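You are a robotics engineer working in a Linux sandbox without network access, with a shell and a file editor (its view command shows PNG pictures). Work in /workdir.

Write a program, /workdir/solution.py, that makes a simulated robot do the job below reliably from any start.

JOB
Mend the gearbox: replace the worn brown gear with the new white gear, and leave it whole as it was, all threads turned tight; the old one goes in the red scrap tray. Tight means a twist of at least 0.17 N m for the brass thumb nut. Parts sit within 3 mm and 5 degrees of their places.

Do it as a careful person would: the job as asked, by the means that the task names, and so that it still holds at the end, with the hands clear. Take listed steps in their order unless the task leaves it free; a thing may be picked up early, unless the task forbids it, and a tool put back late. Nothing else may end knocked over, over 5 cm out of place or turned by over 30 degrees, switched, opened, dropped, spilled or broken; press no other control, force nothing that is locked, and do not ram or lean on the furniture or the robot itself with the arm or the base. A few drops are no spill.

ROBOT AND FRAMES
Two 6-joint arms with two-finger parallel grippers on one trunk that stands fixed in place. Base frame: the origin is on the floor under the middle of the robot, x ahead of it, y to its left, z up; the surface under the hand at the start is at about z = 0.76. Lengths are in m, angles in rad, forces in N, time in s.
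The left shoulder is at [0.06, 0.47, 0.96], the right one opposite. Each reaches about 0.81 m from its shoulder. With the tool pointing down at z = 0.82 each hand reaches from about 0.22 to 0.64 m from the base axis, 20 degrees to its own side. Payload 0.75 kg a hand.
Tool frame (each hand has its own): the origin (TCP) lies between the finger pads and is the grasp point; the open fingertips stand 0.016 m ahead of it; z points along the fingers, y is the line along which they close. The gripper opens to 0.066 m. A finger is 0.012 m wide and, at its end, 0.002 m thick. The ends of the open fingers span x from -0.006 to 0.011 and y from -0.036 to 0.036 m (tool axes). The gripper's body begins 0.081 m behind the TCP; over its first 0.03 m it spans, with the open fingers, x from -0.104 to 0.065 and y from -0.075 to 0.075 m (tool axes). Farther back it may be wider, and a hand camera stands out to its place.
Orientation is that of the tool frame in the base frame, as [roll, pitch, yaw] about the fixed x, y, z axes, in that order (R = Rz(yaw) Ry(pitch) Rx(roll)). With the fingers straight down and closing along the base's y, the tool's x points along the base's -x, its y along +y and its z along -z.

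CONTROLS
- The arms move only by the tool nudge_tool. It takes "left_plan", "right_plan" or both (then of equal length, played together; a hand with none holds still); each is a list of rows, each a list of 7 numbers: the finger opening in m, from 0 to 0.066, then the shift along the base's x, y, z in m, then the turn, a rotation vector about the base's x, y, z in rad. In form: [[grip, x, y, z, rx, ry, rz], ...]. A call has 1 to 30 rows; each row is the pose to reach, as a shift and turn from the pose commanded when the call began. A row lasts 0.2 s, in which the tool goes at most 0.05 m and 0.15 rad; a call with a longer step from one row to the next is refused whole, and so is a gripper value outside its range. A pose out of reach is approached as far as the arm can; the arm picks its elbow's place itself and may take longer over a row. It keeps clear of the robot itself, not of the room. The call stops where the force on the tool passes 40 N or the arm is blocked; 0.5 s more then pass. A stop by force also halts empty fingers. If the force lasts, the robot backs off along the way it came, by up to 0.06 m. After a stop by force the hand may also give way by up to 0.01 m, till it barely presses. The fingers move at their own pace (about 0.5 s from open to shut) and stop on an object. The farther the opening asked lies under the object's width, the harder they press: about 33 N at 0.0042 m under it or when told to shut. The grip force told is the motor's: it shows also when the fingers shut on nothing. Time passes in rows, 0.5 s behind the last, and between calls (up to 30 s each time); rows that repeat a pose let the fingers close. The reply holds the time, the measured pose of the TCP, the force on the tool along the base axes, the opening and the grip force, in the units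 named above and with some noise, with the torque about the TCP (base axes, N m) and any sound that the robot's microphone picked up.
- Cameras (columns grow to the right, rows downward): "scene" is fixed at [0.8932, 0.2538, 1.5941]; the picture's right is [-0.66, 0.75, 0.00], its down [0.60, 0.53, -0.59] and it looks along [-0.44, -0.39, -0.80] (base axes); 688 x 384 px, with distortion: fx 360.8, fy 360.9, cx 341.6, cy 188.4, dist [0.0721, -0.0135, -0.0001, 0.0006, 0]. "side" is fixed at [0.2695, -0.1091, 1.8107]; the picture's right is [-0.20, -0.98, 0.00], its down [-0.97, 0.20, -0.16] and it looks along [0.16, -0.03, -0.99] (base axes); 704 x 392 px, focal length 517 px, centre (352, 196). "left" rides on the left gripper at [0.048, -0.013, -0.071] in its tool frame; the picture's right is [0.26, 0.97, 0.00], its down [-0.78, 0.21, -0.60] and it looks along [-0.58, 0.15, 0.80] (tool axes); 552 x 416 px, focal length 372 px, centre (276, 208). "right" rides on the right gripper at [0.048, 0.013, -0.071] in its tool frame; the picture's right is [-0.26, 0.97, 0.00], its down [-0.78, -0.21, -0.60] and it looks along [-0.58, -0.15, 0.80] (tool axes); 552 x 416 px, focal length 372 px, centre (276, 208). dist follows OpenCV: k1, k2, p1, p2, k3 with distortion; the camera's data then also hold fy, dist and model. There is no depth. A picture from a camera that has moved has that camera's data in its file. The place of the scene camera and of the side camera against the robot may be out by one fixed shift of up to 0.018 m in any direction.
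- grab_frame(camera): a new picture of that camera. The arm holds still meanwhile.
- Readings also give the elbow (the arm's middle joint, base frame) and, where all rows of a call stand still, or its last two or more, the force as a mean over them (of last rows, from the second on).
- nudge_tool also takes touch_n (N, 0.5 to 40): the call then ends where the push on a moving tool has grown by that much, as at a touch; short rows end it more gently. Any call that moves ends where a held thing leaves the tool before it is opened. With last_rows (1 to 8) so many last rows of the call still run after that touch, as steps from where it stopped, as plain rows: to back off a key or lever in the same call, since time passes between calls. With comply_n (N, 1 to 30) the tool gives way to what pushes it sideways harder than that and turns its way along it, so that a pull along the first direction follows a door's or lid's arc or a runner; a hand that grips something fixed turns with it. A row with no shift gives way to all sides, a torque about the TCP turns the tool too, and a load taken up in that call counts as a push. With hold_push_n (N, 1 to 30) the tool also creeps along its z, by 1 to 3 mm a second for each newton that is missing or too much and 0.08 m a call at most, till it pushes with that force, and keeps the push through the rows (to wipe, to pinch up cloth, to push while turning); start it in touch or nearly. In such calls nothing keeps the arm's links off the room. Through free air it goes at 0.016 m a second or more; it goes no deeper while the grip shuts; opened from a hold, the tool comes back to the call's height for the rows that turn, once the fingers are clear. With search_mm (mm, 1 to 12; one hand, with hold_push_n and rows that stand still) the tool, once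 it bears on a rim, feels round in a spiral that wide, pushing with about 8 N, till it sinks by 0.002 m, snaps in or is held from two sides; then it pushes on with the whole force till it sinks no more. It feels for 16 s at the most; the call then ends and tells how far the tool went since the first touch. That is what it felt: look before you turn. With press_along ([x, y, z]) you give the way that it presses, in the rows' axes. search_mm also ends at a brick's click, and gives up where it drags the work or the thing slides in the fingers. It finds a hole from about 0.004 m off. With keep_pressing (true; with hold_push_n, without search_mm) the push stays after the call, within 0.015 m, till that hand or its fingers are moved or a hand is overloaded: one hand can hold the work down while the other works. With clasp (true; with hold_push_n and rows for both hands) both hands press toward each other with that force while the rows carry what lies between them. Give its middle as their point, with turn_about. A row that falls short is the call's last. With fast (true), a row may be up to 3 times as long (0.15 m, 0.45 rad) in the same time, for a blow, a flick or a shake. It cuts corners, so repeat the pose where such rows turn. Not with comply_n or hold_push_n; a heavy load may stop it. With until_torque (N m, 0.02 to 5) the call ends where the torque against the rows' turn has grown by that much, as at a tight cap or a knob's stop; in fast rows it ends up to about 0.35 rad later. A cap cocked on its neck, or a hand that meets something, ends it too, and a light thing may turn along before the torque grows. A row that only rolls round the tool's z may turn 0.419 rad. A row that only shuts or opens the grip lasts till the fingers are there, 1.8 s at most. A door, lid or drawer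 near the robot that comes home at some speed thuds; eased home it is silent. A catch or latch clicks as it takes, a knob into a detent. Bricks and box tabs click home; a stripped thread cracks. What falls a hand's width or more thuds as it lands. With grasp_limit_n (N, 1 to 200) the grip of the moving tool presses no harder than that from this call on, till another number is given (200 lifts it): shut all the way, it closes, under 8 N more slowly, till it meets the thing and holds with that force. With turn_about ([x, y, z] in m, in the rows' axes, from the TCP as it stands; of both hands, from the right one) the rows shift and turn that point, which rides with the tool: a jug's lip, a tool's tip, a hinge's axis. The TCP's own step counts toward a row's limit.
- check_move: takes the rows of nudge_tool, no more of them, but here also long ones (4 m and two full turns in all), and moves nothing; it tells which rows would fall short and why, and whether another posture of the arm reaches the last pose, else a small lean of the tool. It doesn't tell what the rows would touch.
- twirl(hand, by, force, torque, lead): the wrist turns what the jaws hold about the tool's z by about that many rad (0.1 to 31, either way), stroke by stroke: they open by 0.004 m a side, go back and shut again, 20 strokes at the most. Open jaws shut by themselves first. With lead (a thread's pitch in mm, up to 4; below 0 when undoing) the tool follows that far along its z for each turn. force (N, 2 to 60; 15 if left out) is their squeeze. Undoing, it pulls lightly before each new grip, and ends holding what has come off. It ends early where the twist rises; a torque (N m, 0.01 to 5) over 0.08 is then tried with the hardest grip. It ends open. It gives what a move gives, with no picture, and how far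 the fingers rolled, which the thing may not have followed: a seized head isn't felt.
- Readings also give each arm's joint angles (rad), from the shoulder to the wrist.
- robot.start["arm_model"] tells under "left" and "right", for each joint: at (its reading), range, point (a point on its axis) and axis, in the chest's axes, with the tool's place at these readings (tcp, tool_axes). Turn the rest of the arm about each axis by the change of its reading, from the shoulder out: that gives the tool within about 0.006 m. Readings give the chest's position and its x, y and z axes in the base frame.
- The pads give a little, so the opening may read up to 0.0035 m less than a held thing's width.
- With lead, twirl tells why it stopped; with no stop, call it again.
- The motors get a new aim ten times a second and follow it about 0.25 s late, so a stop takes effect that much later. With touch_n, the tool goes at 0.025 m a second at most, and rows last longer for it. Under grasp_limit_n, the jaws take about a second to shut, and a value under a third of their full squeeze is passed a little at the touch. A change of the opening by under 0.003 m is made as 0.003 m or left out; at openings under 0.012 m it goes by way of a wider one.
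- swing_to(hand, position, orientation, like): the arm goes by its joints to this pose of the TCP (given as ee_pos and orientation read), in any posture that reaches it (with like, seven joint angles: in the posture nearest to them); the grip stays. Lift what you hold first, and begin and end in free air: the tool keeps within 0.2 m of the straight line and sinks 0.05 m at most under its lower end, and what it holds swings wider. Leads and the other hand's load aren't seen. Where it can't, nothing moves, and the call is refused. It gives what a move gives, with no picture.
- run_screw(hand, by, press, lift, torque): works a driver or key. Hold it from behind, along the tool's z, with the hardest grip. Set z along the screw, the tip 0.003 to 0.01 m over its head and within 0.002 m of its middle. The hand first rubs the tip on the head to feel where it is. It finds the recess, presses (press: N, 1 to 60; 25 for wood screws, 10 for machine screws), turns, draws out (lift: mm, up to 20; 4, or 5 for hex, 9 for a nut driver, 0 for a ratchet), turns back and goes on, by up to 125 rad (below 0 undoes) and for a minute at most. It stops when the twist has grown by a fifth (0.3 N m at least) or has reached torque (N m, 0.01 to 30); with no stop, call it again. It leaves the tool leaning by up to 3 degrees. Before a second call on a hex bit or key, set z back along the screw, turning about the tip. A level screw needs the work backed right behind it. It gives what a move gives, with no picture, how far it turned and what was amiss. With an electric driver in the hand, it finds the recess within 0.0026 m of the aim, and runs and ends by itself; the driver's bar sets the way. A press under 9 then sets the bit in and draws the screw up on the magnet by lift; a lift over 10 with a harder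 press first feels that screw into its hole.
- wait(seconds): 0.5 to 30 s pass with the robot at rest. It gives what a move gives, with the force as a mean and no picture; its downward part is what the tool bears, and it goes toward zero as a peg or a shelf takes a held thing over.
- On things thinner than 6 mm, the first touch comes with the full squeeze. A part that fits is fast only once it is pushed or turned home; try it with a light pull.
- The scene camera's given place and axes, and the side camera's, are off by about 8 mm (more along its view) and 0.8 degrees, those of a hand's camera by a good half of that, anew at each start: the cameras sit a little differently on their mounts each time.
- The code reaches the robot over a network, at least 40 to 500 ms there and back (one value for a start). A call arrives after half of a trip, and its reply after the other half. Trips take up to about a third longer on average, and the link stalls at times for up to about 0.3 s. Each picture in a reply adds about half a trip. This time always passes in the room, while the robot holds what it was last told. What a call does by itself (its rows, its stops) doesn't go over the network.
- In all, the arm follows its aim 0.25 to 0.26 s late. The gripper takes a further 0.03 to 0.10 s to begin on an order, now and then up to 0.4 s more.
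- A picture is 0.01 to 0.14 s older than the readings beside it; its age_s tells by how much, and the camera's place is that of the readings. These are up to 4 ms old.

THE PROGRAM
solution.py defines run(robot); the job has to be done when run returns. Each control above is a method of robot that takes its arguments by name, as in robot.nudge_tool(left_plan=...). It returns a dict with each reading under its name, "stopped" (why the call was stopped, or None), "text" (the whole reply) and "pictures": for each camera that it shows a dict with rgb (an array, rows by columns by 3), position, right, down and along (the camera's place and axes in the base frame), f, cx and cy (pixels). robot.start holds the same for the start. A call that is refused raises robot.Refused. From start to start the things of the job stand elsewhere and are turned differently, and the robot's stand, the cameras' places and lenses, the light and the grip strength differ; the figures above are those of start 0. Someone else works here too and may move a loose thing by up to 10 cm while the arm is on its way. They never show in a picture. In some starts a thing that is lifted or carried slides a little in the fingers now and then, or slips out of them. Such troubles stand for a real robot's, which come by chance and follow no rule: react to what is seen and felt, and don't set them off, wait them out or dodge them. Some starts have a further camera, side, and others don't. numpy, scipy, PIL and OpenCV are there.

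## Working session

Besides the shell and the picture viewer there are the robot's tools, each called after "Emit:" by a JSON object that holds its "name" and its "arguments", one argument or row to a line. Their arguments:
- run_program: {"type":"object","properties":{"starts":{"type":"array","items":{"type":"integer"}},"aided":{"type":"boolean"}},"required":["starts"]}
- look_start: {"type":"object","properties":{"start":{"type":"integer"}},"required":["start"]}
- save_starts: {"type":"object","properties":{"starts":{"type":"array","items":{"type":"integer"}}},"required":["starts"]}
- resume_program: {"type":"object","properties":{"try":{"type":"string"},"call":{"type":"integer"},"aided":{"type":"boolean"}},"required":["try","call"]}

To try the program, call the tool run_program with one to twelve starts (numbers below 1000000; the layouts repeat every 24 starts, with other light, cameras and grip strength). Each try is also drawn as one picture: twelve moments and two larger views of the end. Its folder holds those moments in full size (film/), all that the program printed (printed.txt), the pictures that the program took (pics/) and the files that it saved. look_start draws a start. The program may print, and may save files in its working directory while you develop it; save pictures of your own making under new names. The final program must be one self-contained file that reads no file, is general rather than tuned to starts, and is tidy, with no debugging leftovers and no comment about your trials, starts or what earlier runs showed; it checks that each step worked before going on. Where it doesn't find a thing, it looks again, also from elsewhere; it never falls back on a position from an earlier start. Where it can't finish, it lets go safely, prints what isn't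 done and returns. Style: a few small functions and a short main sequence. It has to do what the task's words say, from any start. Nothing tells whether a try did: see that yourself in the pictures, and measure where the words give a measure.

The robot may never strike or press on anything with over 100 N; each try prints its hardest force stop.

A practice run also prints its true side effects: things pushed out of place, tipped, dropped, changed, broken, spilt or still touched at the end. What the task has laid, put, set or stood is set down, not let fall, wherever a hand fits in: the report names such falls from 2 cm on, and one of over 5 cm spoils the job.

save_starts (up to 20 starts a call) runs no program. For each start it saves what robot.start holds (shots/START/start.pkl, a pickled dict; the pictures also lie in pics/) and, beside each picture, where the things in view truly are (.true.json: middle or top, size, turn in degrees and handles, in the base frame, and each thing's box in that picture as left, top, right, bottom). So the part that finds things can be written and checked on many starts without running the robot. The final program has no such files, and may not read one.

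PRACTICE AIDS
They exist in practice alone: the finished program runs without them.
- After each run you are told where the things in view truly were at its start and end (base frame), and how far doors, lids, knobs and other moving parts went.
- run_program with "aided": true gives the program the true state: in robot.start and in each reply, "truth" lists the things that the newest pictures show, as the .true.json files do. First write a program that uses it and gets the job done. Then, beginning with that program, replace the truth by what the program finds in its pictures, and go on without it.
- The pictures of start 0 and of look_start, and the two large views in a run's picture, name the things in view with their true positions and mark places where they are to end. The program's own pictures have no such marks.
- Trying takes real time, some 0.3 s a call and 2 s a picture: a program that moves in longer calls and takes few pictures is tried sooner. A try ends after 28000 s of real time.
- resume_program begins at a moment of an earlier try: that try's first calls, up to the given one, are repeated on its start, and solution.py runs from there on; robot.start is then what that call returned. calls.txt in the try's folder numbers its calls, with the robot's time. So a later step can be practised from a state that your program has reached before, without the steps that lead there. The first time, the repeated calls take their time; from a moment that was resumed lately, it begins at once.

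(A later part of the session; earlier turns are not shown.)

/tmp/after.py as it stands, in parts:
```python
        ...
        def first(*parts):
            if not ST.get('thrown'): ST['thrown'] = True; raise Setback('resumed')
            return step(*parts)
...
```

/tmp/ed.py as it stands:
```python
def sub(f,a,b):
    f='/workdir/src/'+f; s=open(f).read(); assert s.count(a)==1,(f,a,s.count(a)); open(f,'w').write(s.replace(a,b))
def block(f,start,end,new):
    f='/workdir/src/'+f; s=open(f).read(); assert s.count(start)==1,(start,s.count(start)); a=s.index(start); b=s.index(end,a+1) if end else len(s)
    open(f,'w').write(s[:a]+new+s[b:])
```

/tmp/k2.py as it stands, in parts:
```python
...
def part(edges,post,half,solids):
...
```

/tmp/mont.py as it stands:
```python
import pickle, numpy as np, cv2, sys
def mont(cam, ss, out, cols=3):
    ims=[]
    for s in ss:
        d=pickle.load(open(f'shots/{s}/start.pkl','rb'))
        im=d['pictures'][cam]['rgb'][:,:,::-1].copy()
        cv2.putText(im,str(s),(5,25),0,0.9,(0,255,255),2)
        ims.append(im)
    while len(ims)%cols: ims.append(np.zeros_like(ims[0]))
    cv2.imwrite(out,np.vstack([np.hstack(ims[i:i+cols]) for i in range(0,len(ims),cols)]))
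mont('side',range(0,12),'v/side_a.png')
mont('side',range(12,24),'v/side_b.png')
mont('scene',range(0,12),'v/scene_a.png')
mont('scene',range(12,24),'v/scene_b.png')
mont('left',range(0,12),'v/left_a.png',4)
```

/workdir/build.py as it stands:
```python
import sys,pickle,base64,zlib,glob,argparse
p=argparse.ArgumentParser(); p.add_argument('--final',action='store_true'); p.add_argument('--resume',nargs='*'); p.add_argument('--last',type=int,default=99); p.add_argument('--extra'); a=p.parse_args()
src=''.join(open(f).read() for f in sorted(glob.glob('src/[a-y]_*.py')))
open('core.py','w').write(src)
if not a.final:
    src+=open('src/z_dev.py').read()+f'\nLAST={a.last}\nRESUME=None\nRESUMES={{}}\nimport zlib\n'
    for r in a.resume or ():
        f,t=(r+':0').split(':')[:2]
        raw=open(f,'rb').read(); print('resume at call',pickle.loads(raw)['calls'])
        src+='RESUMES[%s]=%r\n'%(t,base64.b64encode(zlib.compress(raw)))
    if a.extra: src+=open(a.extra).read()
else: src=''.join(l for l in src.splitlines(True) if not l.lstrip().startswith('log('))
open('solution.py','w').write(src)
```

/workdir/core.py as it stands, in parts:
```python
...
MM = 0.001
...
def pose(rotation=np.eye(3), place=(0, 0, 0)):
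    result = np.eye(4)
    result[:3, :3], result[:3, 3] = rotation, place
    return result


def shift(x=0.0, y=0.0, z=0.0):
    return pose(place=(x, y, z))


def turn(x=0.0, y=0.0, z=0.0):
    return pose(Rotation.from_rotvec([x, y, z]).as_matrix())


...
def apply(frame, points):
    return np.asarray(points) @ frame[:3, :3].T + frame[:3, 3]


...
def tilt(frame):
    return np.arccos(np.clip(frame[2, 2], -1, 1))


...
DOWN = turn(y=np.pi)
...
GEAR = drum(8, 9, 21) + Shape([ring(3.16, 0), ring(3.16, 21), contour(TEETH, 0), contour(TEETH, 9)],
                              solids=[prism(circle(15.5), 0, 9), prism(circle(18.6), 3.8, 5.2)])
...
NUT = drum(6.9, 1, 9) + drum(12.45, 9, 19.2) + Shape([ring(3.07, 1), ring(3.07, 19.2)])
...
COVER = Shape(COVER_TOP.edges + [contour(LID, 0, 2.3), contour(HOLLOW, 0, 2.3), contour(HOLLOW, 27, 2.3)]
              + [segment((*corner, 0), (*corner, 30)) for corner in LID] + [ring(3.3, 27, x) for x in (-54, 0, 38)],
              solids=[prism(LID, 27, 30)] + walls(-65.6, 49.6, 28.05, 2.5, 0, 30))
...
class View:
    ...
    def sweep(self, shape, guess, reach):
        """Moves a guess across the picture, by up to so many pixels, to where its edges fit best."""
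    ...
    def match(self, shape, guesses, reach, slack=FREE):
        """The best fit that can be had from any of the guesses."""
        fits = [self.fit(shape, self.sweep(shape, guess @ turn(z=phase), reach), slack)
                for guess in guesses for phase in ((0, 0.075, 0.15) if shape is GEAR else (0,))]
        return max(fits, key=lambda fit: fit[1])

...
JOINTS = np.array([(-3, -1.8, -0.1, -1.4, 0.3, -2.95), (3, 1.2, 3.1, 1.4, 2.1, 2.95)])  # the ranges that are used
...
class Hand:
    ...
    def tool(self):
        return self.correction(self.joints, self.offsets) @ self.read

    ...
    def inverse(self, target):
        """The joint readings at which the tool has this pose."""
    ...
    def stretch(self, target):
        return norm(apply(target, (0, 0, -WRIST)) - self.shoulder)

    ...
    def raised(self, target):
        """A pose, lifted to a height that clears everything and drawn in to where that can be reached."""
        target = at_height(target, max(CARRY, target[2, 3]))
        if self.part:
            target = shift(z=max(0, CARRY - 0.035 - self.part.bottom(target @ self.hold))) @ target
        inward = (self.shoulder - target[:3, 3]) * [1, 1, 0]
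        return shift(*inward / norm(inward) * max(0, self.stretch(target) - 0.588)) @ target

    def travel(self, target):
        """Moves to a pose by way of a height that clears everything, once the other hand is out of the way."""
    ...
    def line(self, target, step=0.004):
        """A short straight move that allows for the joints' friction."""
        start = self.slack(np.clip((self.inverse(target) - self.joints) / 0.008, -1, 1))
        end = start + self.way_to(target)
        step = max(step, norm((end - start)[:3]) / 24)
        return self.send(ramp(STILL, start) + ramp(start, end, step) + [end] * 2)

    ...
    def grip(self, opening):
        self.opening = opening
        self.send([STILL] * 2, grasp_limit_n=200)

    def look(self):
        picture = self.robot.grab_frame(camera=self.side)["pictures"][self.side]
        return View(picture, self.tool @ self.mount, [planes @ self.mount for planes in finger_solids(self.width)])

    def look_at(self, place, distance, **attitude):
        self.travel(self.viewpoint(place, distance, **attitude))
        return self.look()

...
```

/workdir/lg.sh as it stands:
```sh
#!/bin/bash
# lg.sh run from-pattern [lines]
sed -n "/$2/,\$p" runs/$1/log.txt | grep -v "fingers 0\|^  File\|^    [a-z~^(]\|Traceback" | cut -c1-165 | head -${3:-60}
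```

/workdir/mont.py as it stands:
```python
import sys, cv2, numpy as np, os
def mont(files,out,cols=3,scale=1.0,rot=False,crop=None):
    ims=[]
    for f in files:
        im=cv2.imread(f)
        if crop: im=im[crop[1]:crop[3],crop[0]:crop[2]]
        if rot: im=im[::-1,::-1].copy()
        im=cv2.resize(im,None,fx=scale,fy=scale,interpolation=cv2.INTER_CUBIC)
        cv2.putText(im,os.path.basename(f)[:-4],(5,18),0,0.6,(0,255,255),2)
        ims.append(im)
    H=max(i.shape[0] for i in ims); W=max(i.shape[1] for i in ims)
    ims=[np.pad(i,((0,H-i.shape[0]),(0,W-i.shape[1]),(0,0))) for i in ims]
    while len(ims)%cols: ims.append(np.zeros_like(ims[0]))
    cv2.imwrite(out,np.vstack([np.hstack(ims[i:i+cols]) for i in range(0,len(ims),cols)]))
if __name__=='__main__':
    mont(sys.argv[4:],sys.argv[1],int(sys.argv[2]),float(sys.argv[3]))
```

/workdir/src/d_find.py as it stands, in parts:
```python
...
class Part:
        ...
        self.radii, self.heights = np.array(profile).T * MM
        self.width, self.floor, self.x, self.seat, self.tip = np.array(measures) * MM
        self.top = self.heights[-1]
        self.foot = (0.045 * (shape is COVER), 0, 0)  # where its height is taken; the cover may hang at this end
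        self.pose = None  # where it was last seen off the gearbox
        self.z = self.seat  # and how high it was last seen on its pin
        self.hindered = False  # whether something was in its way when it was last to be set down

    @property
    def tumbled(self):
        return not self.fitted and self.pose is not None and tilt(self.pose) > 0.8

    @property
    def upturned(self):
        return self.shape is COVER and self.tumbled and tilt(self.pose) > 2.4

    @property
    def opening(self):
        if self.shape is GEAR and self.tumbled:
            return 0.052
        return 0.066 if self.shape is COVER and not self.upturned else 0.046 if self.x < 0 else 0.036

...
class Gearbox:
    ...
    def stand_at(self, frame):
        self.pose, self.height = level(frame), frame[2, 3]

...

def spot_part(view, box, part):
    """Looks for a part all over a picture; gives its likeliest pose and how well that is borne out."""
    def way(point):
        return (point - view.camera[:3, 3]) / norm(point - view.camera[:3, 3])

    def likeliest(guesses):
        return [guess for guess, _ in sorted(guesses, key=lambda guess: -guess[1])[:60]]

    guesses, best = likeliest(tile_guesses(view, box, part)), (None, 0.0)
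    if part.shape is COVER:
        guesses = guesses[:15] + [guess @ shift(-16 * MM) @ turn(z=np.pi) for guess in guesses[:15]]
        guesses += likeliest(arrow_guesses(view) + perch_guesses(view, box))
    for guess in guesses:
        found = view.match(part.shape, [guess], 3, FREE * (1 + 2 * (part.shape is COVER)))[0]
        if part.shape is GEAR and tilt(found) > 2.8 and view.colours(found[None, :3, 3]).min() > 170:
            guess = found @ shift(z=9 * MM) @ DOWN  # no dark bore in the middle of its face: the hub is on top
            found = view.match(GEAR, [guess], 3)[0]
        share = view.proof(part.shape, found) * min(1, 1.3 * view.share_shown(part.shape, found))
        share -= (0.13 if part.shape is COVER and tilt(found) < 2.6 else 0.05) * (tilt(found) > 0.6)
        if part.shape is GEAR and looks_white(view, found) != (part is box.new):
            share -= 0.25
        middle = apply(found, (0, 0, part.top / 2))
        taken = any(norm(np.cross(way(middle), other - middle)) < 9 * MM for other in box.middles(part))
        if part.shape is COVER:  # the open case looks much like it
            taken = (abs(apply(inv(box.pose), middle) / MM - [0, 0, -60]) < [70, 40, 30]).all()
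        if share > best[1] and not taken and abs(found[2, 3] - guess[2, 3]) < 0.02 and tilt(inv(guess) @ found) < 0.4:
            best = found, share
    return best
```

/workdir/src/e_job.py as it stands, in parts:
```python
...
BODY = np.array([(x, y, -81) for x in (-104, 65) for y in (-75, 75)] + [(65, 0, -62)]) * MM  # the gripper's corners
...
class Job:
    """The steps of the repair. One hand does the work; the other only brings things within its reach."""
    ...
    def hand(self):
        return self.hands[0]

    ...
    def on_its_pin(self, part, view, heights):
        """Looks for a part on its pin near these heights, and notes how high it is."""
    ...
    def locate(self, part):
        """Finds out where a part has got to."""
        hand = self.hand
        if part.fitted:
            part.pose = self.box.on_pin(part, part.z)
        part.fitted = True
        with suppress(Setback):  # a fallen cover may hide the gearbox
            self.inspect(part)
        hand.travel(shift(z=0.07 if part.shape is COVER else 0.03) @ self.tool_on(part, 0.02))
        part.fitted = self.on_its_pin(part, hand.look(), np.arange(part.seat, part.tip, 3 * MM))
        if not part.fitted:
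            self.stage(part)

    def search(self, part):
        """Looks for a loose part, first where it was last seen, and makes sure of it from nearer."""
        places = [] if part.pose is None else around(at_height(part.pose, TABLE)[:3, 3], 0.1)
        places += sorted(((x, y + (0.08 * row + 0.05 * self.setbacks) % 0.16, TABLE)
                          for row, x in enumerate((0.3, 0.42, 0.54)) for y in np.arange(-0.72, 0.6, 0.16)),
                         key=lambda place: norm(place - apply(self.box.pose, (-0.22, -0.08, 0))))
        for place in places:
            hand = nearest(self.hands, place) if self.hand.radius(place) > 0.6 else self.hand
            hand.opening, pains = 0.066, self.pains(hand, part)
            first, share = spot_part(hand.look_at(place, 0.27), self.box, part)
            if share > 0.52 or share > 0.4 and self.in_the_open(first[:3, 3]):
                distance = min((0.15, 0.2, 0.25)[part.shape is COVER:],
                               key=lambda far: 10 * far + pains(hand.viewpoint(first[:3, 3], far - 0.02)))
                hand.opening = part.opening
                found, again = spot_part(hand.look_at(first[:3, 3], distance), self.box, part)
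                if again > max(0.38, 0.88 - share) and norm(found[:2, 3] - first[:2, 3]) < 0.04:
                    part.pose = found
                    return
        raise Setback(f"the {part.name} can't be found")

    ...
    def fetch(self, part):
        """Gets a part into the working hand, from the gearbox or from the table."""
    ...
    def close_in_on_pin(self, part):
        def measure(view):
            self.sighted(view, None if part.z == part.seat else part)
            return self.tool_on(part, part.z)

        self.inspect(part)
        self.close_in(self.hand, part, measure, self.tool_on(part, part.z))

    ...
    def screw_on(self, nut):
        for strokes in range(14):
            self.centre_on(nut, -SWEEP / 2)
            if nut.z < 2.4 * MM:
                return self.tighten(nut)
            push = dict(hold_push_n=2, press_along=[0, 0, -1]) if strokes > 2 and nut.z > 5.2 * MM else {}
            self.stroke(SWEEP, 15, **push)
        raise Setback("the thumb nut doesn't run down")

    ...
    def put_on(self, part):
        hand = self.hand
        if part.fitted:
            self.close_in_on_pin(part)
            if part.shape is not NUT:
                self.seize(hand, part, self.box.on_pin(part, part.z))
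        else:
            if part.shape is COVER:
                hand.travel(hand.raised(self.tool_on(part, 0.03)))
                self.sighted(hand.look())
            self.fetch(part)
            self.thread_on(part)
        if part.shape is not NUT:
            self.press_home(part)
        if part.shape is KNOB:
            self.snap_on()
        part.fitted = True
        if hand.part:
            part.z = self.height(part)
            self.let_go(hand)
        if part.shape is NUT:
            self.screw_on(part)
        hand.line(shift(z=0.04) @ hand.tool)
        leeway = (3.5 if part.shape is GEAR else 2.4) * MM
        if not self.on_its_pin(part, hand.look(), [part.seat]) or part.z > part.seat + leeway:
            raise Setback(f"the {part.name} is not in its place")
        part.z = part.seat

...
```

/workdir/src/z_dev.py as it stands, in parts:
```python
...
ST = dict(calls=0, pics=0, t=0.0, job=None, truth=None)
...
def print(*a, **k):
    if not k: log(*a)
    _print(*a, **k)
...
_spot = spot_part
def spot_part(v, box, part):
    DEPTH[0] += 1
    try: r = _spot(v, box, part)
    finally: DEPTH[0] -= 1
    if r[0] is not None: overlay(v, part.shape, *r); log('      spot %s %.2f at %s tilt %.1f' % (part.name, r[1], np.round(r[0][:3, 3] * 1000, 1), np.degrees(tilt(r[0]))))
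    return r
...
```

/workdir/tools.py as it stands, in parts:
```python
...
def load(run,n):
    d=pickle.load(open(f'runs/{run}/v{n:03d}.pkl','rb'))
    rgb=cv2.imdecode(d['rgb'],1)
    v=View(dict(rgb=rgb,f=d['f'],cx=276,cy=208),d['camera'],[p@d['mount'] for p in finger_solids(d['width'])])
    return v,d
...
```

View /workdir/v/a.png

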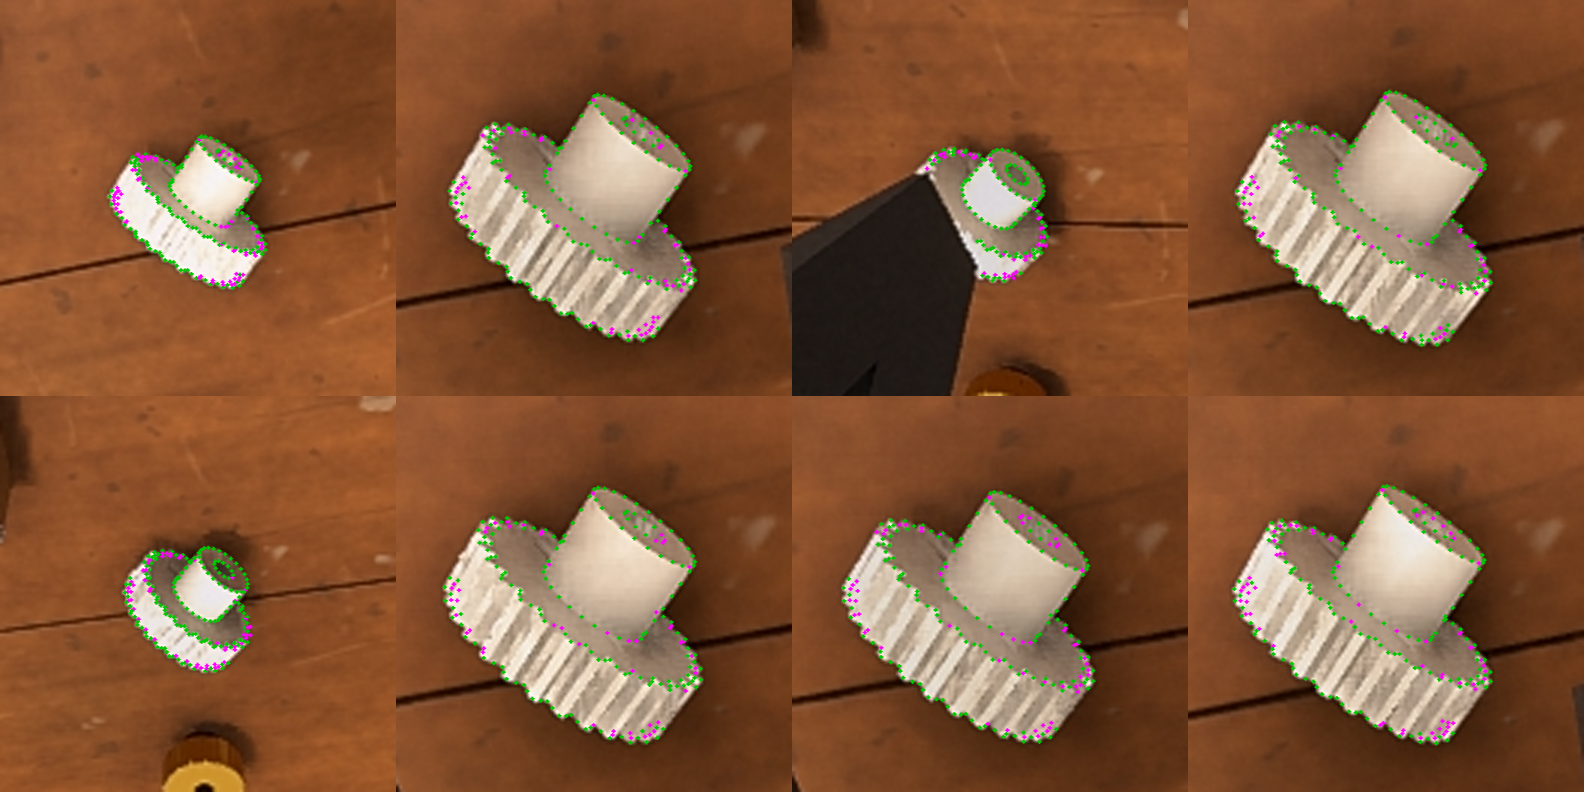

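```bash
cd /workdir; cat > /tmp/e5.py <<'EOF'
import sys; sys.path.insert(0,'/tmp')
from ed import *
sub('d_find.py','''def spot_part(view, box, part):
    """Looks for a part all over a picture; gives its likeliest pose and how well that is borne out."""''','''def spot_part(view, box, part, *hints):
    """Looks for a part all over a picture; gives its likeliest pose and how well that is borne out."""''')
sub('d_find.py','''    for guess in guesses:
        found = view.match(part.shape, [guess], 3,''','''    for guess in guesses + [view.sweep(part.shape, hint, 25) for hint in hints]:
        found = view.match(part.shape, [guess], 3,''')
sub('e_job.py','''spot_part(hand.look_at(first[:3, 3], distance), self.box, part)''','''spot_part(hand.look_at(first[:3, 3], distance), self.box, part, first)''')
sub('z_dev.py','''def spot_part(v, box, part):''','''def spot_part(v, box, part, *h):''')
sub('z_dev.py','''_spot(v, box, part)''','''_spot(v, box, part, *h)''')
EOF
python /tmp/e5.py; python build.py; python - <<'EOF'
from tools import *
def prep(k):
    v,d=load('036_start72',k); box=Gearbox(); box.stand_at(d['box'])
    for p,f in zip(box.parts,d['fitted']): p.fitted=f
    return v,box
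for k in (110,114,116,132,137):
    v,box=prep(k); P,s=spot_part(v,box,box.new); v,box=prep(k+1); Q,t=spot_part(v,box,box.new,P); print(k,s,t,np.degrees(tilt(Q)))
EOF
ls runs/037_start221/pics | grep png | wc -l; ls runs/037_start221/pics | grep png | tr '\n' ' ' | cut -c1-3000
```

```text
110 0.4336993107301303 0.6393569753537925 90.00026255917066
114 0.5089672120466173 0.6588782813073031 90.02314553801091
116 0.559923631255684 0.6404310955692522 89.92132842928665
132 0.5703366486224368 0.6184813046839667 90.04617978391431
137 0.40098913396474983 0.5841364371807393 89.96355792530765
233
000_left.png 000_right.png 000_scene.png 000_side.png 002_right.png 005_left.png 007_right.png 010_right.png 012_right.png 015_right.png 018_right.png 021_right.png 023_right.png 027_right.png 029_right.png 032_right.png 034_right.png 037_right.png 039_right.png 042_right.png 044_right.png 048_left.png 051_left.png 054_left.png 058_right.png 061_right.png 064_right.png 066_right.png 069_right.png 072_right.png 076_right.png 082_right.png 085_right.png 087_right.png 089_right.png 092_right.png 096_right.png 100_right.png 106_right.png 108_right.png 112_right.png 114_right.png 121_right.png 127_right.png 134_right.png 144_right.png 151_right.png 158_right.png 164_right.png 171_right.png 179_right.png 182_right.png 188_right.png 190_right.png 193_right.png 195_right.png 201_right.png 207_right.png 216_right.png 225_right.png 232_right.png 238_right.png 245_right.png 253_right.png 262_right.png 265_right.png 271_right.png 273_right.png 275_right.png 277_right.png 280_right.png 284_right.png 289_right.png 291_right.png 293_right.png 296_right.png 298_right.png 301_right.png 304_right.png 310_right.png 312_right.png 314_right.png 316_right.png 318_right.png 320_right.png 323_right.png 327_right.png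 332_right.png 334_right.png 336_right.png 338_right.png 341_right.png 345_right.png 347_right.png 349_right.png 351_right.png 353_right.png 358_right.png 360_right.png 363_right.png 366_right.png 373_right.png 375_right.png 377_right.png 379_right.png 381_right.png 384_right.png 387_right.png 390_right.png 392_right.png 394_right.png 399_right.png 401_right.png 404_right.png 406_right.png 409_right.png 412_right.png 414_right.png 416_right.png 418_right.png 420_right.png 422_right.png 424_right.png 431_right.png 435_right.png 437_right.png 439_right.png 441_right.png 443_right.png 445_right.png 448_right.png 456_right.png 460_right.png 462_right.png 464_right.png 466_right.png 468_right.png 471_right.png 477_right.png 481_right.png 483_right.png 485_right.png 487_right.png 489_right.png 493_right.png 500_right.png 502_right.png 505_right.png 507_right.png 509_right.png 511_right.png 514_right.png 519_right.png 523_right.png 525_right.png 527_right.png 529_right.png 531_right.png 534_right.png 537_right.png 542_right.png 544_right.png 546_right.png 548_right.png 551_right.png 554_right.png 556_right.png 558_right.png 560_right.png 563_right.png 570_right.png 572_right.png 574_right.png 578_right.png 586_right.png 593_right.png 601_right.png 607_right.png 615_right.png 623_right.png 629_right.png 635_right.png 642_right.png 648_right.png 656_right.png 658_right.png 660_right.png 662_right.png 667_right.png 674_right.png 676_right.png 678_right.png 682_right.png 691_right.png 693_right.png 695_right.png 697_right.png 700_right.png 703_right.png 705_right.png 707_right.png 710_right.png 712_right.png 719_right.png 721_right.png 725_right.png 733_right.png 739_right.png 745_right.png 752_right.png 757_right.png 763_right.png 769_right.png 775_right.png 784_right.
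```

```bash
cd /workdir; P=runs/037_start221/pics; python mont.py v/a.png 4 0.72 $P/424_right.png $P/431_right.png $P/435_right.png $P/437_right.png $P/448_right.png $P/456_right.png $P/460_right.png $P/462_right.png $P/471_right.png $P/477_right.png $P/481_right.png $P/483_right.png $P/493_right.png $P/500_right.png $P/514_right.png $P/519_right.png
```

```text
(no output)
```

View /workdir/v/a.png

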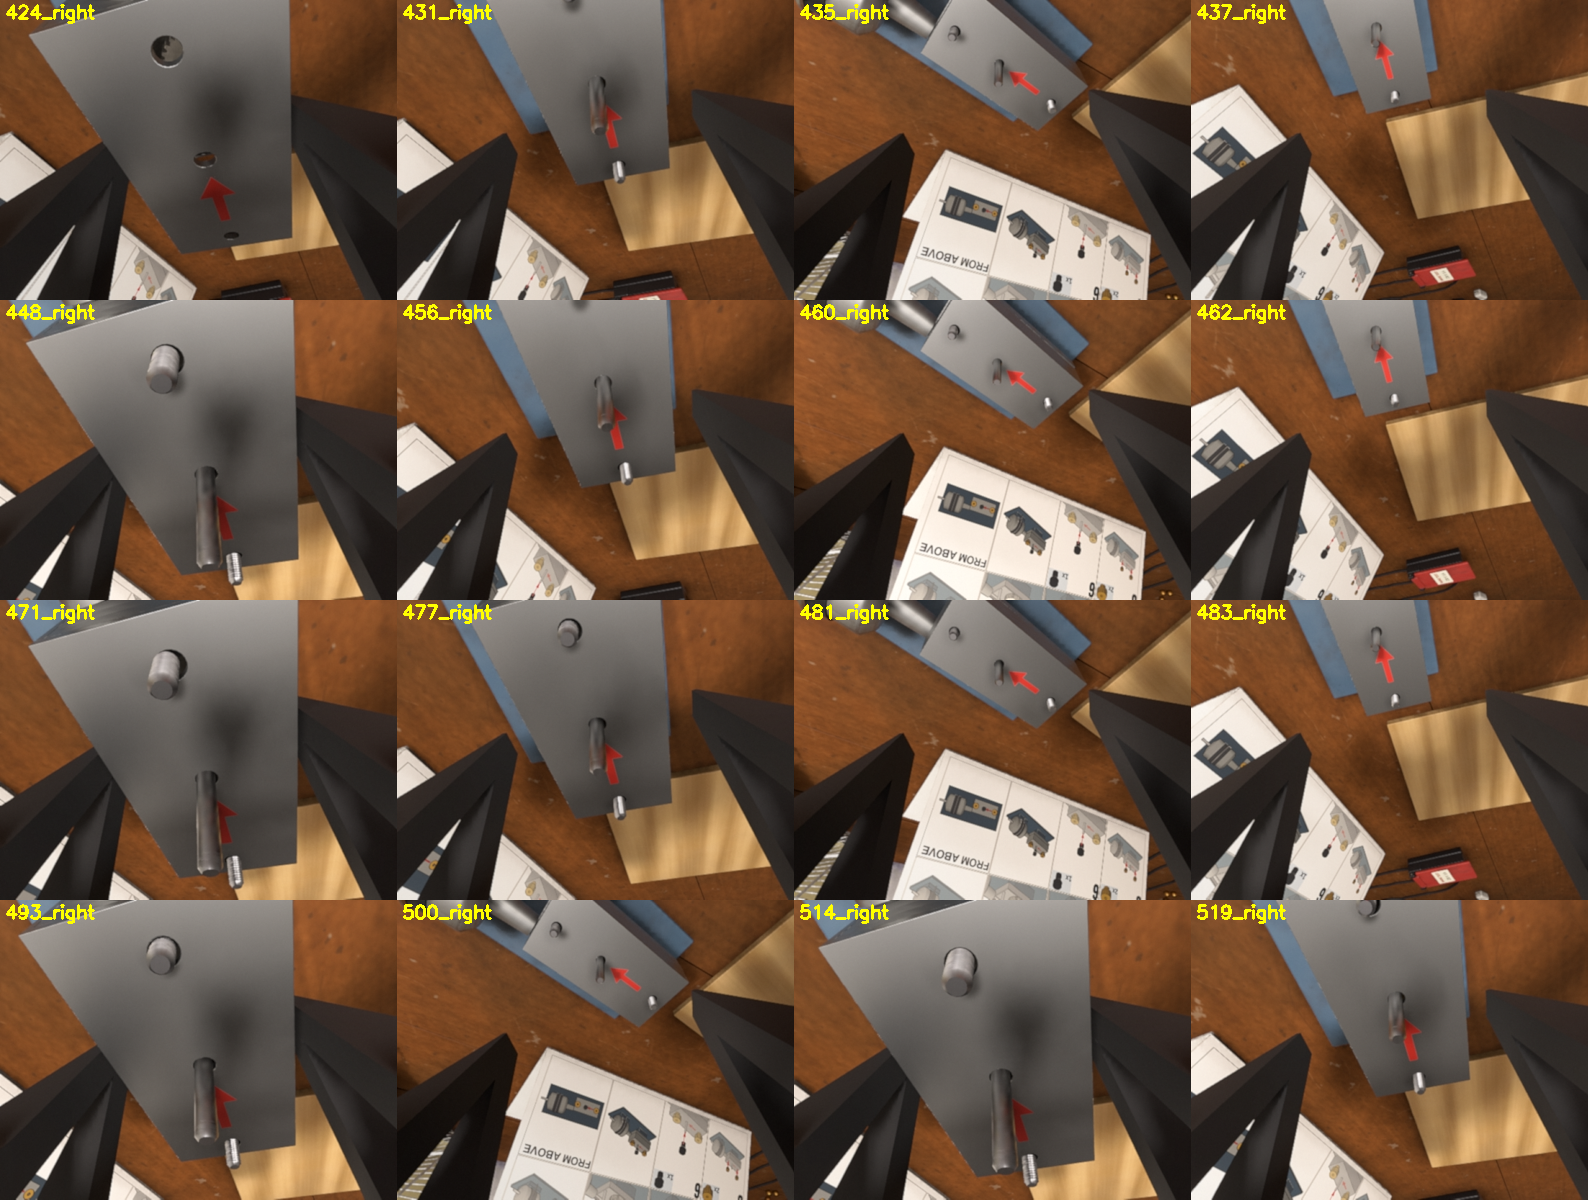

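```bash
cd /workdir; for r in runs/03[0-9]_*; do [ -f $r/log.txt ] && grep -H "ON PIN cover\|cover is not in its place" $r/log.txt | sed 's/runs.//; s/.log.txt//'; done | cut -c1-120; ./lg.sh 039_start74 "STEP 10" 200 | tail -8
```

```text
030_start37:[245 p2 t495]    ON PIN cover [ -1.39   3.75 -31.07] 0.51 tilt 7.1
031_start44:[303 p77 t523]    ON PIN cover [ -0.77   0.42 -30.84] 0.91 tilt 0.3
031_start44:[459 p139 t787]    ON PIN cover [ -0.36  -0.46 -30.11] 0.81 tilt 0.3
031_start45:[299 p79 t585]    ON PIN cover [ -0.23   0.43 -30.41] 0.88 tilt 0.3
031_start45:[492 p152 t945]    ON PIN cover [  0.77  -0.82 -29.52] 0.83 tilt 0.2
031_start47:[293 p83 t524]    ON PIN cover [  0.77   3.07 -18.19] 0.39 tilt 1.0
031_start47:[454 p143 t797]    ON PIN cover [ -0.5    0.33 -30.6 ] 0.86 tilt 0.3
031_start48:[301 p80 t518]    ON PIN cover [ -0.08   0.32 -29.61] 0.90 tilt 0.2
031_start48:[437 p131 t762]    ON PIN cover [ -0.39   0.46 -30.13] 0.79 tilt 0.2
031_start49:[237 p64 t455]    ON PIN cover [  0.53   0.34 -30.2 ] 0.92 tilt 0.2
031_start49:[425 p135 t802]    ON PIN cover [ -1.02  -0.76 -29.54] 0.90 tilt 0.1
031_start50:[253 p69 t456]    ON PIN cover [ -0.69   0.49 -30.61] 0.91 tilt 0.2
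031_start50:[457 p146 t821]    ON PIN cover [ -0.47  -0.16 -30.21] 0.84 tilt 0.2
031_start51:[370 p104 t708]    ON PIN cover [  0.23   0.59 -30.1 ] 0.89 tilt 0.3
031_start51:[536 p167 t1011]    ON PIN cover [  0.1    0.62 -29.6 ] 0.84 tilt 0.3
031_start53:[323 p92 t627]    ON PIN cover [ -0.61  -0.18 -31.1 ] 0.93 tilt 0.3
031_start53:[480 p151 t920]    ON PIN cover [  1.04  -1.01 -28.13] 0.67 tilt 1.3
031_start53:[480 p151 t920] Setback: the cover is not in its place
031_start53:[486 p153 t930]    ON PIN cover [ -1.04  -0.47 -31.06] 0.94 tilt 0.4
031_start53:[502 p159 t957]    ON PIN cover [ -0.63  -0.2  -31.99] 0.81 tilt 0.2
031_start54:[317 p85 t662]    ON PIN cover [  3.1    0.51 -25.58] 0.87 tilt 1.9
031_start54:[493 p150 t1033]    ON PIN cover [  0.79  -0.68 -28.98] 0.78 tilt 0.2
034_start200:[404 p127 t769]    ON PIN cover [ -0.31   0.2  -30.09] 0.79 tilt 0.1
034_start201:[383 p115 t684]    ON PIN cover [ -0.01   0.27 -29.72] 0.85 tilt 0.2
034_start202:[381 p121 t731]    ON PIN cover [  0.04   0.36 -29.92] 0.72 tilt 0.5
034_start203:[412 p130 t870]    ON PIN cover [  0.26  -0.77 -29.87] 0.87 tilt 0.2
034_start204:[380 p122 t772]    ON PIN cover [ -0.81   0.38 -28.29] 0.87 tilt 1.7
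034_start205:[395 p119 t817]    ON PIN cover [  0.21  -0.44 -29.82] 0.85 tilt 0.3
034_start206:[371 p118 t738]    ON PIN cover [ -0.22  -0.55 -30.01] 0.80 tilt 0.6
034_start207:[369 p113 t691]    ON PIN cover [ -2.07   0.05 -31.82] 0.82 tilt 0.2
034_start208:[392 p120 t787]    ON PIN cover [ -0.08  -0.33 -30.06] 0.77 tilt 0.4
034_start209:[379 p121 t702]    ON PIN cover [ -0.29  -0.46 -31.  ] 0.86 tilt 0.2
034_start211:[371 p119 t652]    ON PIN cover [ -0.88  -0.68 -30.03] 0.85 tilt 0.2
035_start56:[334 p108 t689]    ON PIN cover [ -1.16   2.96 -25.03] 0.22 tilt 0.6
035_start57:[290 p76 t574]    ON PIN cover [ -0.2    3.62 -17.44] 0.27 tilt 0.6
035_start58:[286 p78 t594]    ON PIN cover [  1.06   0.32 -30.06] 0.79 tilt 3.8
035_start59:[386 p107 t780]    ON PIN cover [  1.51   2.52 -31.53] 0.32 tilt 0.8
035_start60:[256 p70 t493]    ON PIN cover [  1.36   0.1  -27.12] 0.94 tilt 2.4
035_start61:[299 p79 t599]    ON PIN cover [ -2.67   2.81 -18.36] 0.31 tilt 1.1
035_start62:[313 p102 t636]    ON PIN cover [ -3.17   4.18 -19.34] 0.39 tilt 0.0
035_start63:[286 p81 t556]    ON PIN cover [ -0.93   0.22 -30.99] 0.89 tilt 0.4
035_start65:[353 p116 t680]    ON PIN cover [  0.24   3.61 -19.43] 0.47 tilt 5.4
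035_start67:[268 p72 t497]    ON PIN cover [  0.62   3.24 -30.72] 0.54 tilt 3.8
035_start70:[274 p72 t528]    ON PIN cover [ -3.24   3.43 -27.99] 0.50 tilt 1.7
036_start73:[402 p119 t916]    ON PIN cover [ -0.84  -4.92 -17.14] 0.51 tilt 0.8
036_start73:[434 p131 t989]    ON PIN cover [ -0.31  -0.28 -29.95] 0.82 tilt 0.3
036_start74:[341 p106 t664]    ON PIN cover [  2.38   1.93 -31.94] 0.31 tilt 0.1
036_start74:[373 p118 t720]    ON PIN cover [  0.37   1.44 -29.87] 0.28 tilt 1.2
036_start74:[463 p154 t880]    ON PIN cover [ -0.34   1.48 -31.52] 0.29 tilt 0.8
036_start74:[553 p190 t1044]    ON PIN cover [  1.82   1.97 -32.41] 0.29 tilt 0.6
036_start74:[641 p226 t1198]    ON PIN cover [  2.77   2.73 -15.19] 0.29 tilt 0.6
036_start74:[737 p262 t1376]    ON PIN cover [  2.2    1.87 -31.72] 0.28 tilt 0.1
036_start74:[827 p298 t1538]    ON PIN cover [  2.52   1.87 -30.88] 0.29 tilt 0.2
036_start75:[378 p116 t705]    ON PIN cover [ -0.77   1.95 -29.61] 0.29 tilt 1.1
036_start75:[466 p153 t864]    ON PIN cover [  0.77   2.18 -31.46] 0.31 tilt 0.4
036_start75:[554 p190 t1025]    ON PIN cover [-2.2   3.36 -7.15] 0.31 tilt 0.3
036_start75:[650 p227 t1209]    ON PIN cover [ -0.24   1.91 -29.11] 0.29 tilt 0.6
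036_start75:[738 p264 t1364]    ON PIN cover [ -0.53   2.13 -30.56] 0.30 tilt 0.5
036_start75:[830 p302 t1533]    ON PIN cover [ -0.49   2.05 -29.82] 0.30 tilt 0.5
036_start75:[922 p339 t1704]    ON PIN cover [ -0.23   2.44 -20.34] 0.29 tilt 1.0
036_start76:[367 p115 t703]    ON PIN cover [ -0.99  -0.78 -29.86] 0.77 tilt 0.1
036_start77:[406 p120 t766]    ON PIN cover [ -1.23   2.52 -17.22] 0.34 tilt 2.1
036_start77:[432 p130 t816]    ON PIN cover [ -1.15  -0.25 -31.74] 0.85 tilt 0.2
036_start78:[557 p173 t1019]    ON PIN cover [  0.55   0.07 -29.57] 0.80 tilt 0.2
036_start79:[264 p73 t480]    ON PIN cover [ -1.11   3.49 -20.18] 0.54 tilt 1.6
036_start79:[301 p86 t560]    ON PIN cover [ -1.02  -4.34 -15.99] 0.45 tilt 0.8
036_start79:[435 p135 t789]    ON PIN cover [  3.36   1.84 -30.23] 0.33 tilt 0.4
036_start79:[463 p146 t844]    ON PIN cover [ -0.67  -0.29 -30.02] 0.90 tilt 0.3
036_start90:[410 p124 t771]    ON PIN cover [  0.58   0.16 -29.22] 0.81 tilt 0.2
036_start92:[441 p136 t833]    ON PIN cover [ -2.27   0.98 -30.5 ] 0.84 tilt 2.0
036_start93:[496 p161 t1043]    ON PIN cover [ -0.17   1.82 -30.37] 0.27 tilt 0.3
036_start93:[582 p197 t1195]    ON PIN cover [  1.36   2.07 -30.86] 0.31 tilt 0.4
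036_start93:[670 p233 t1357]    ON PIN cover [  0.74   2.08 -30.29] 0.31 tilt 0.5
036_start93:[764 p269 t1536]    ON PIN cover [  1.6    2.07 -31.68] 0.27 tilt 0.3
036_start93:[850 p305 t1686]    ON PIN cover [  1.66   2.09 -29.91] 0.26 tilt 0.2
036_start93:[940 p341 t1851]    ON PIN cover [  2.29   2.08 -30.6 ] 0.31 tilt 2.1
036_start93:[1028 p377 t2014]    ON PIN cover [  1.85   2.02 -30.75] 0.30 tilt 0.8
038_start75:[368 p4 t711]    ON PIN cover [  0.19   1.86 -32.71] 0.31 tilt 0.4
038_start75:[487 p49 t1098]    ON PIN cover [  0.22  -0.3  -30.27] 0.86 tilt 0.3
039_start74:[339 p4 t726]    ON PIN cover [  0.87   1.89 -29.  ] 0.29 tilt 0.2
039_start74:[466 p55 t1156]    ON PIN cover [ -0.91  -0.24 -31.18] 0.86 tilt 0.3
[462 p54 t1149]     line miss [-0.3 -0.5 -1.9] r G [ 6.9 -0.3  9.8] z[-0.4  0.2] F[-1.   0.7  2.3] w55.2
[463 p54 t1151]     line miss [-0.8 -1.2  1.3] r G [ 7.6 -0.6 -1.1] z[-1.2  0.5] F[9.  6.1 8.8] w55.2
[464 p54 t1152]     grip r G [ 7.4 -1.5 -2. ] z[-1.4  0.3] F[1.9 1.7 3.6] w66.0 ff 0.1
[465 p54 t1156]     line miss [3.4 3.  1.9] r G [ 3.8  1.2 39.9] z[-1.7  0.7] F[-0.6 -0.3 -5. ] w66.0
[466 p55 t1156]       track box 0.66 at [ 491.4 -146.7  843.3] yaw -101.5 
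[466 p55 t1156]       match COVER 0.86 at [ 489.7 -153.6  812.2] tilt 0.3 yaw -101.8
[466 p55 t1156]    ON PIN cover [ -0.91  -0.24 -31.18] 0.86 tilt 0.3
[466 p55 t1156] DONE real 623
```

```bash
cd /workdir; cat > /tmp/e6.py <<'EOF'
import sys; sys.path.insert(0,'/tmp')
from ed import *
sub('e_job.py','''        hand = self.hand
        if part.fitted:
            self.close_in_on_pin(part)
            if part.shape is not NUT:
''','''        hand = self.hand
        if part.fitted:
            if part.shape is COVER and part.seated:
                part.z = part.seat
                return
            self.close_in_on_pin(part)
            if part.shape is not NUT:
''')
sub('e_job.py','''        hand.line(shift(z=0.04) @ hand.tool)
        leeway = (3.5 if part.shape is GEAR else 2.4) * MM
        if not self.on_its_pin(part, hand.look(), [part.seat]) or part.z > part.seat + leeway:
''','''        hand.line(shift(z=0.04) @ hand.tool @ shift(0.025 * (part.shape is COVER)))
        if not (self.on_its_pin(part, hand.look(), [part.seat]) and part.seated):
''')
sub('d_find.py','''    @property
    def tumbled(self):''','''    @property
    def seated(self):
        return self.z < self.seat + (3.5 if self.shape is GEAR else 2.4) * MM

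    @property
    def tumbled(self):''')
sub('e_job.py','''            if nut.z < 2.4 * MM:
''','''            if nut.seated:
''')
EOF
python /tmp/e6.py; cat > drop5.py <<'EOF'
import random, zlib
def toss(s, part):
    if not ST.pop('armed', False): return
    rng = ST['rng']; hand = s.hand; ST['armed'] = True
    s.fetch(part); ST.pop('armed')
    for _ in range(200):
        place = np.array([rng.uniform(0.38, 0.52), s.box.pose[1, 3] + hand.sign * rng.uniform(0.05, 0.42), 0.93])
        target = shift(*place) @ turn(z=rng.uniform(-3.1, 3.1)) @ DOWN @ turn(x=rng.choice((-1, 1)) * rng.uniform(0.5, 1.0)) @ turn(y=rng.uniform(-0.3, 0.3))
        target = hand.raised(target); q = hand.inverse(target)
        if (JOINTS[0] < q).all() and (q < JOINTS[1]).all() and hand.stretch(target) < 0.55 and apply(target, BODY)[:, 2].min() > 0.9 and target[0, 3] > 0.38: break
    hand.travel(target); hand.part = None; hand.grip(0.066); hand.part = part
    print('DROP', np.round(hand.tool[:3, 3] * 1000)); hand.grip(0)
Job.toss = toss
_attempt = Job.attempt
def attempt(s, step, *parts):
    if 'rng' not in ST: ST['rng'] = random.Random(zlib.crc32(next(iter(s.hand.robot.start['pictures'].values()))['rgb'].tobytes()))
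    ST['armed'] = step == s.toss
    return _attempt(s, step, *parts)
Job.attempt = attempt
_steps = steps
def steps(job):
    s = _steps(job)
    return [s[0]] + s[2:6] + [(job.toss, job.box.cover)] * 2 + [(job.put_on, job.box.cover)]
EOF
python build.py --extra drop5.py; python -c "import solution"; rm -f log.txt
```

```text
(no output)
```

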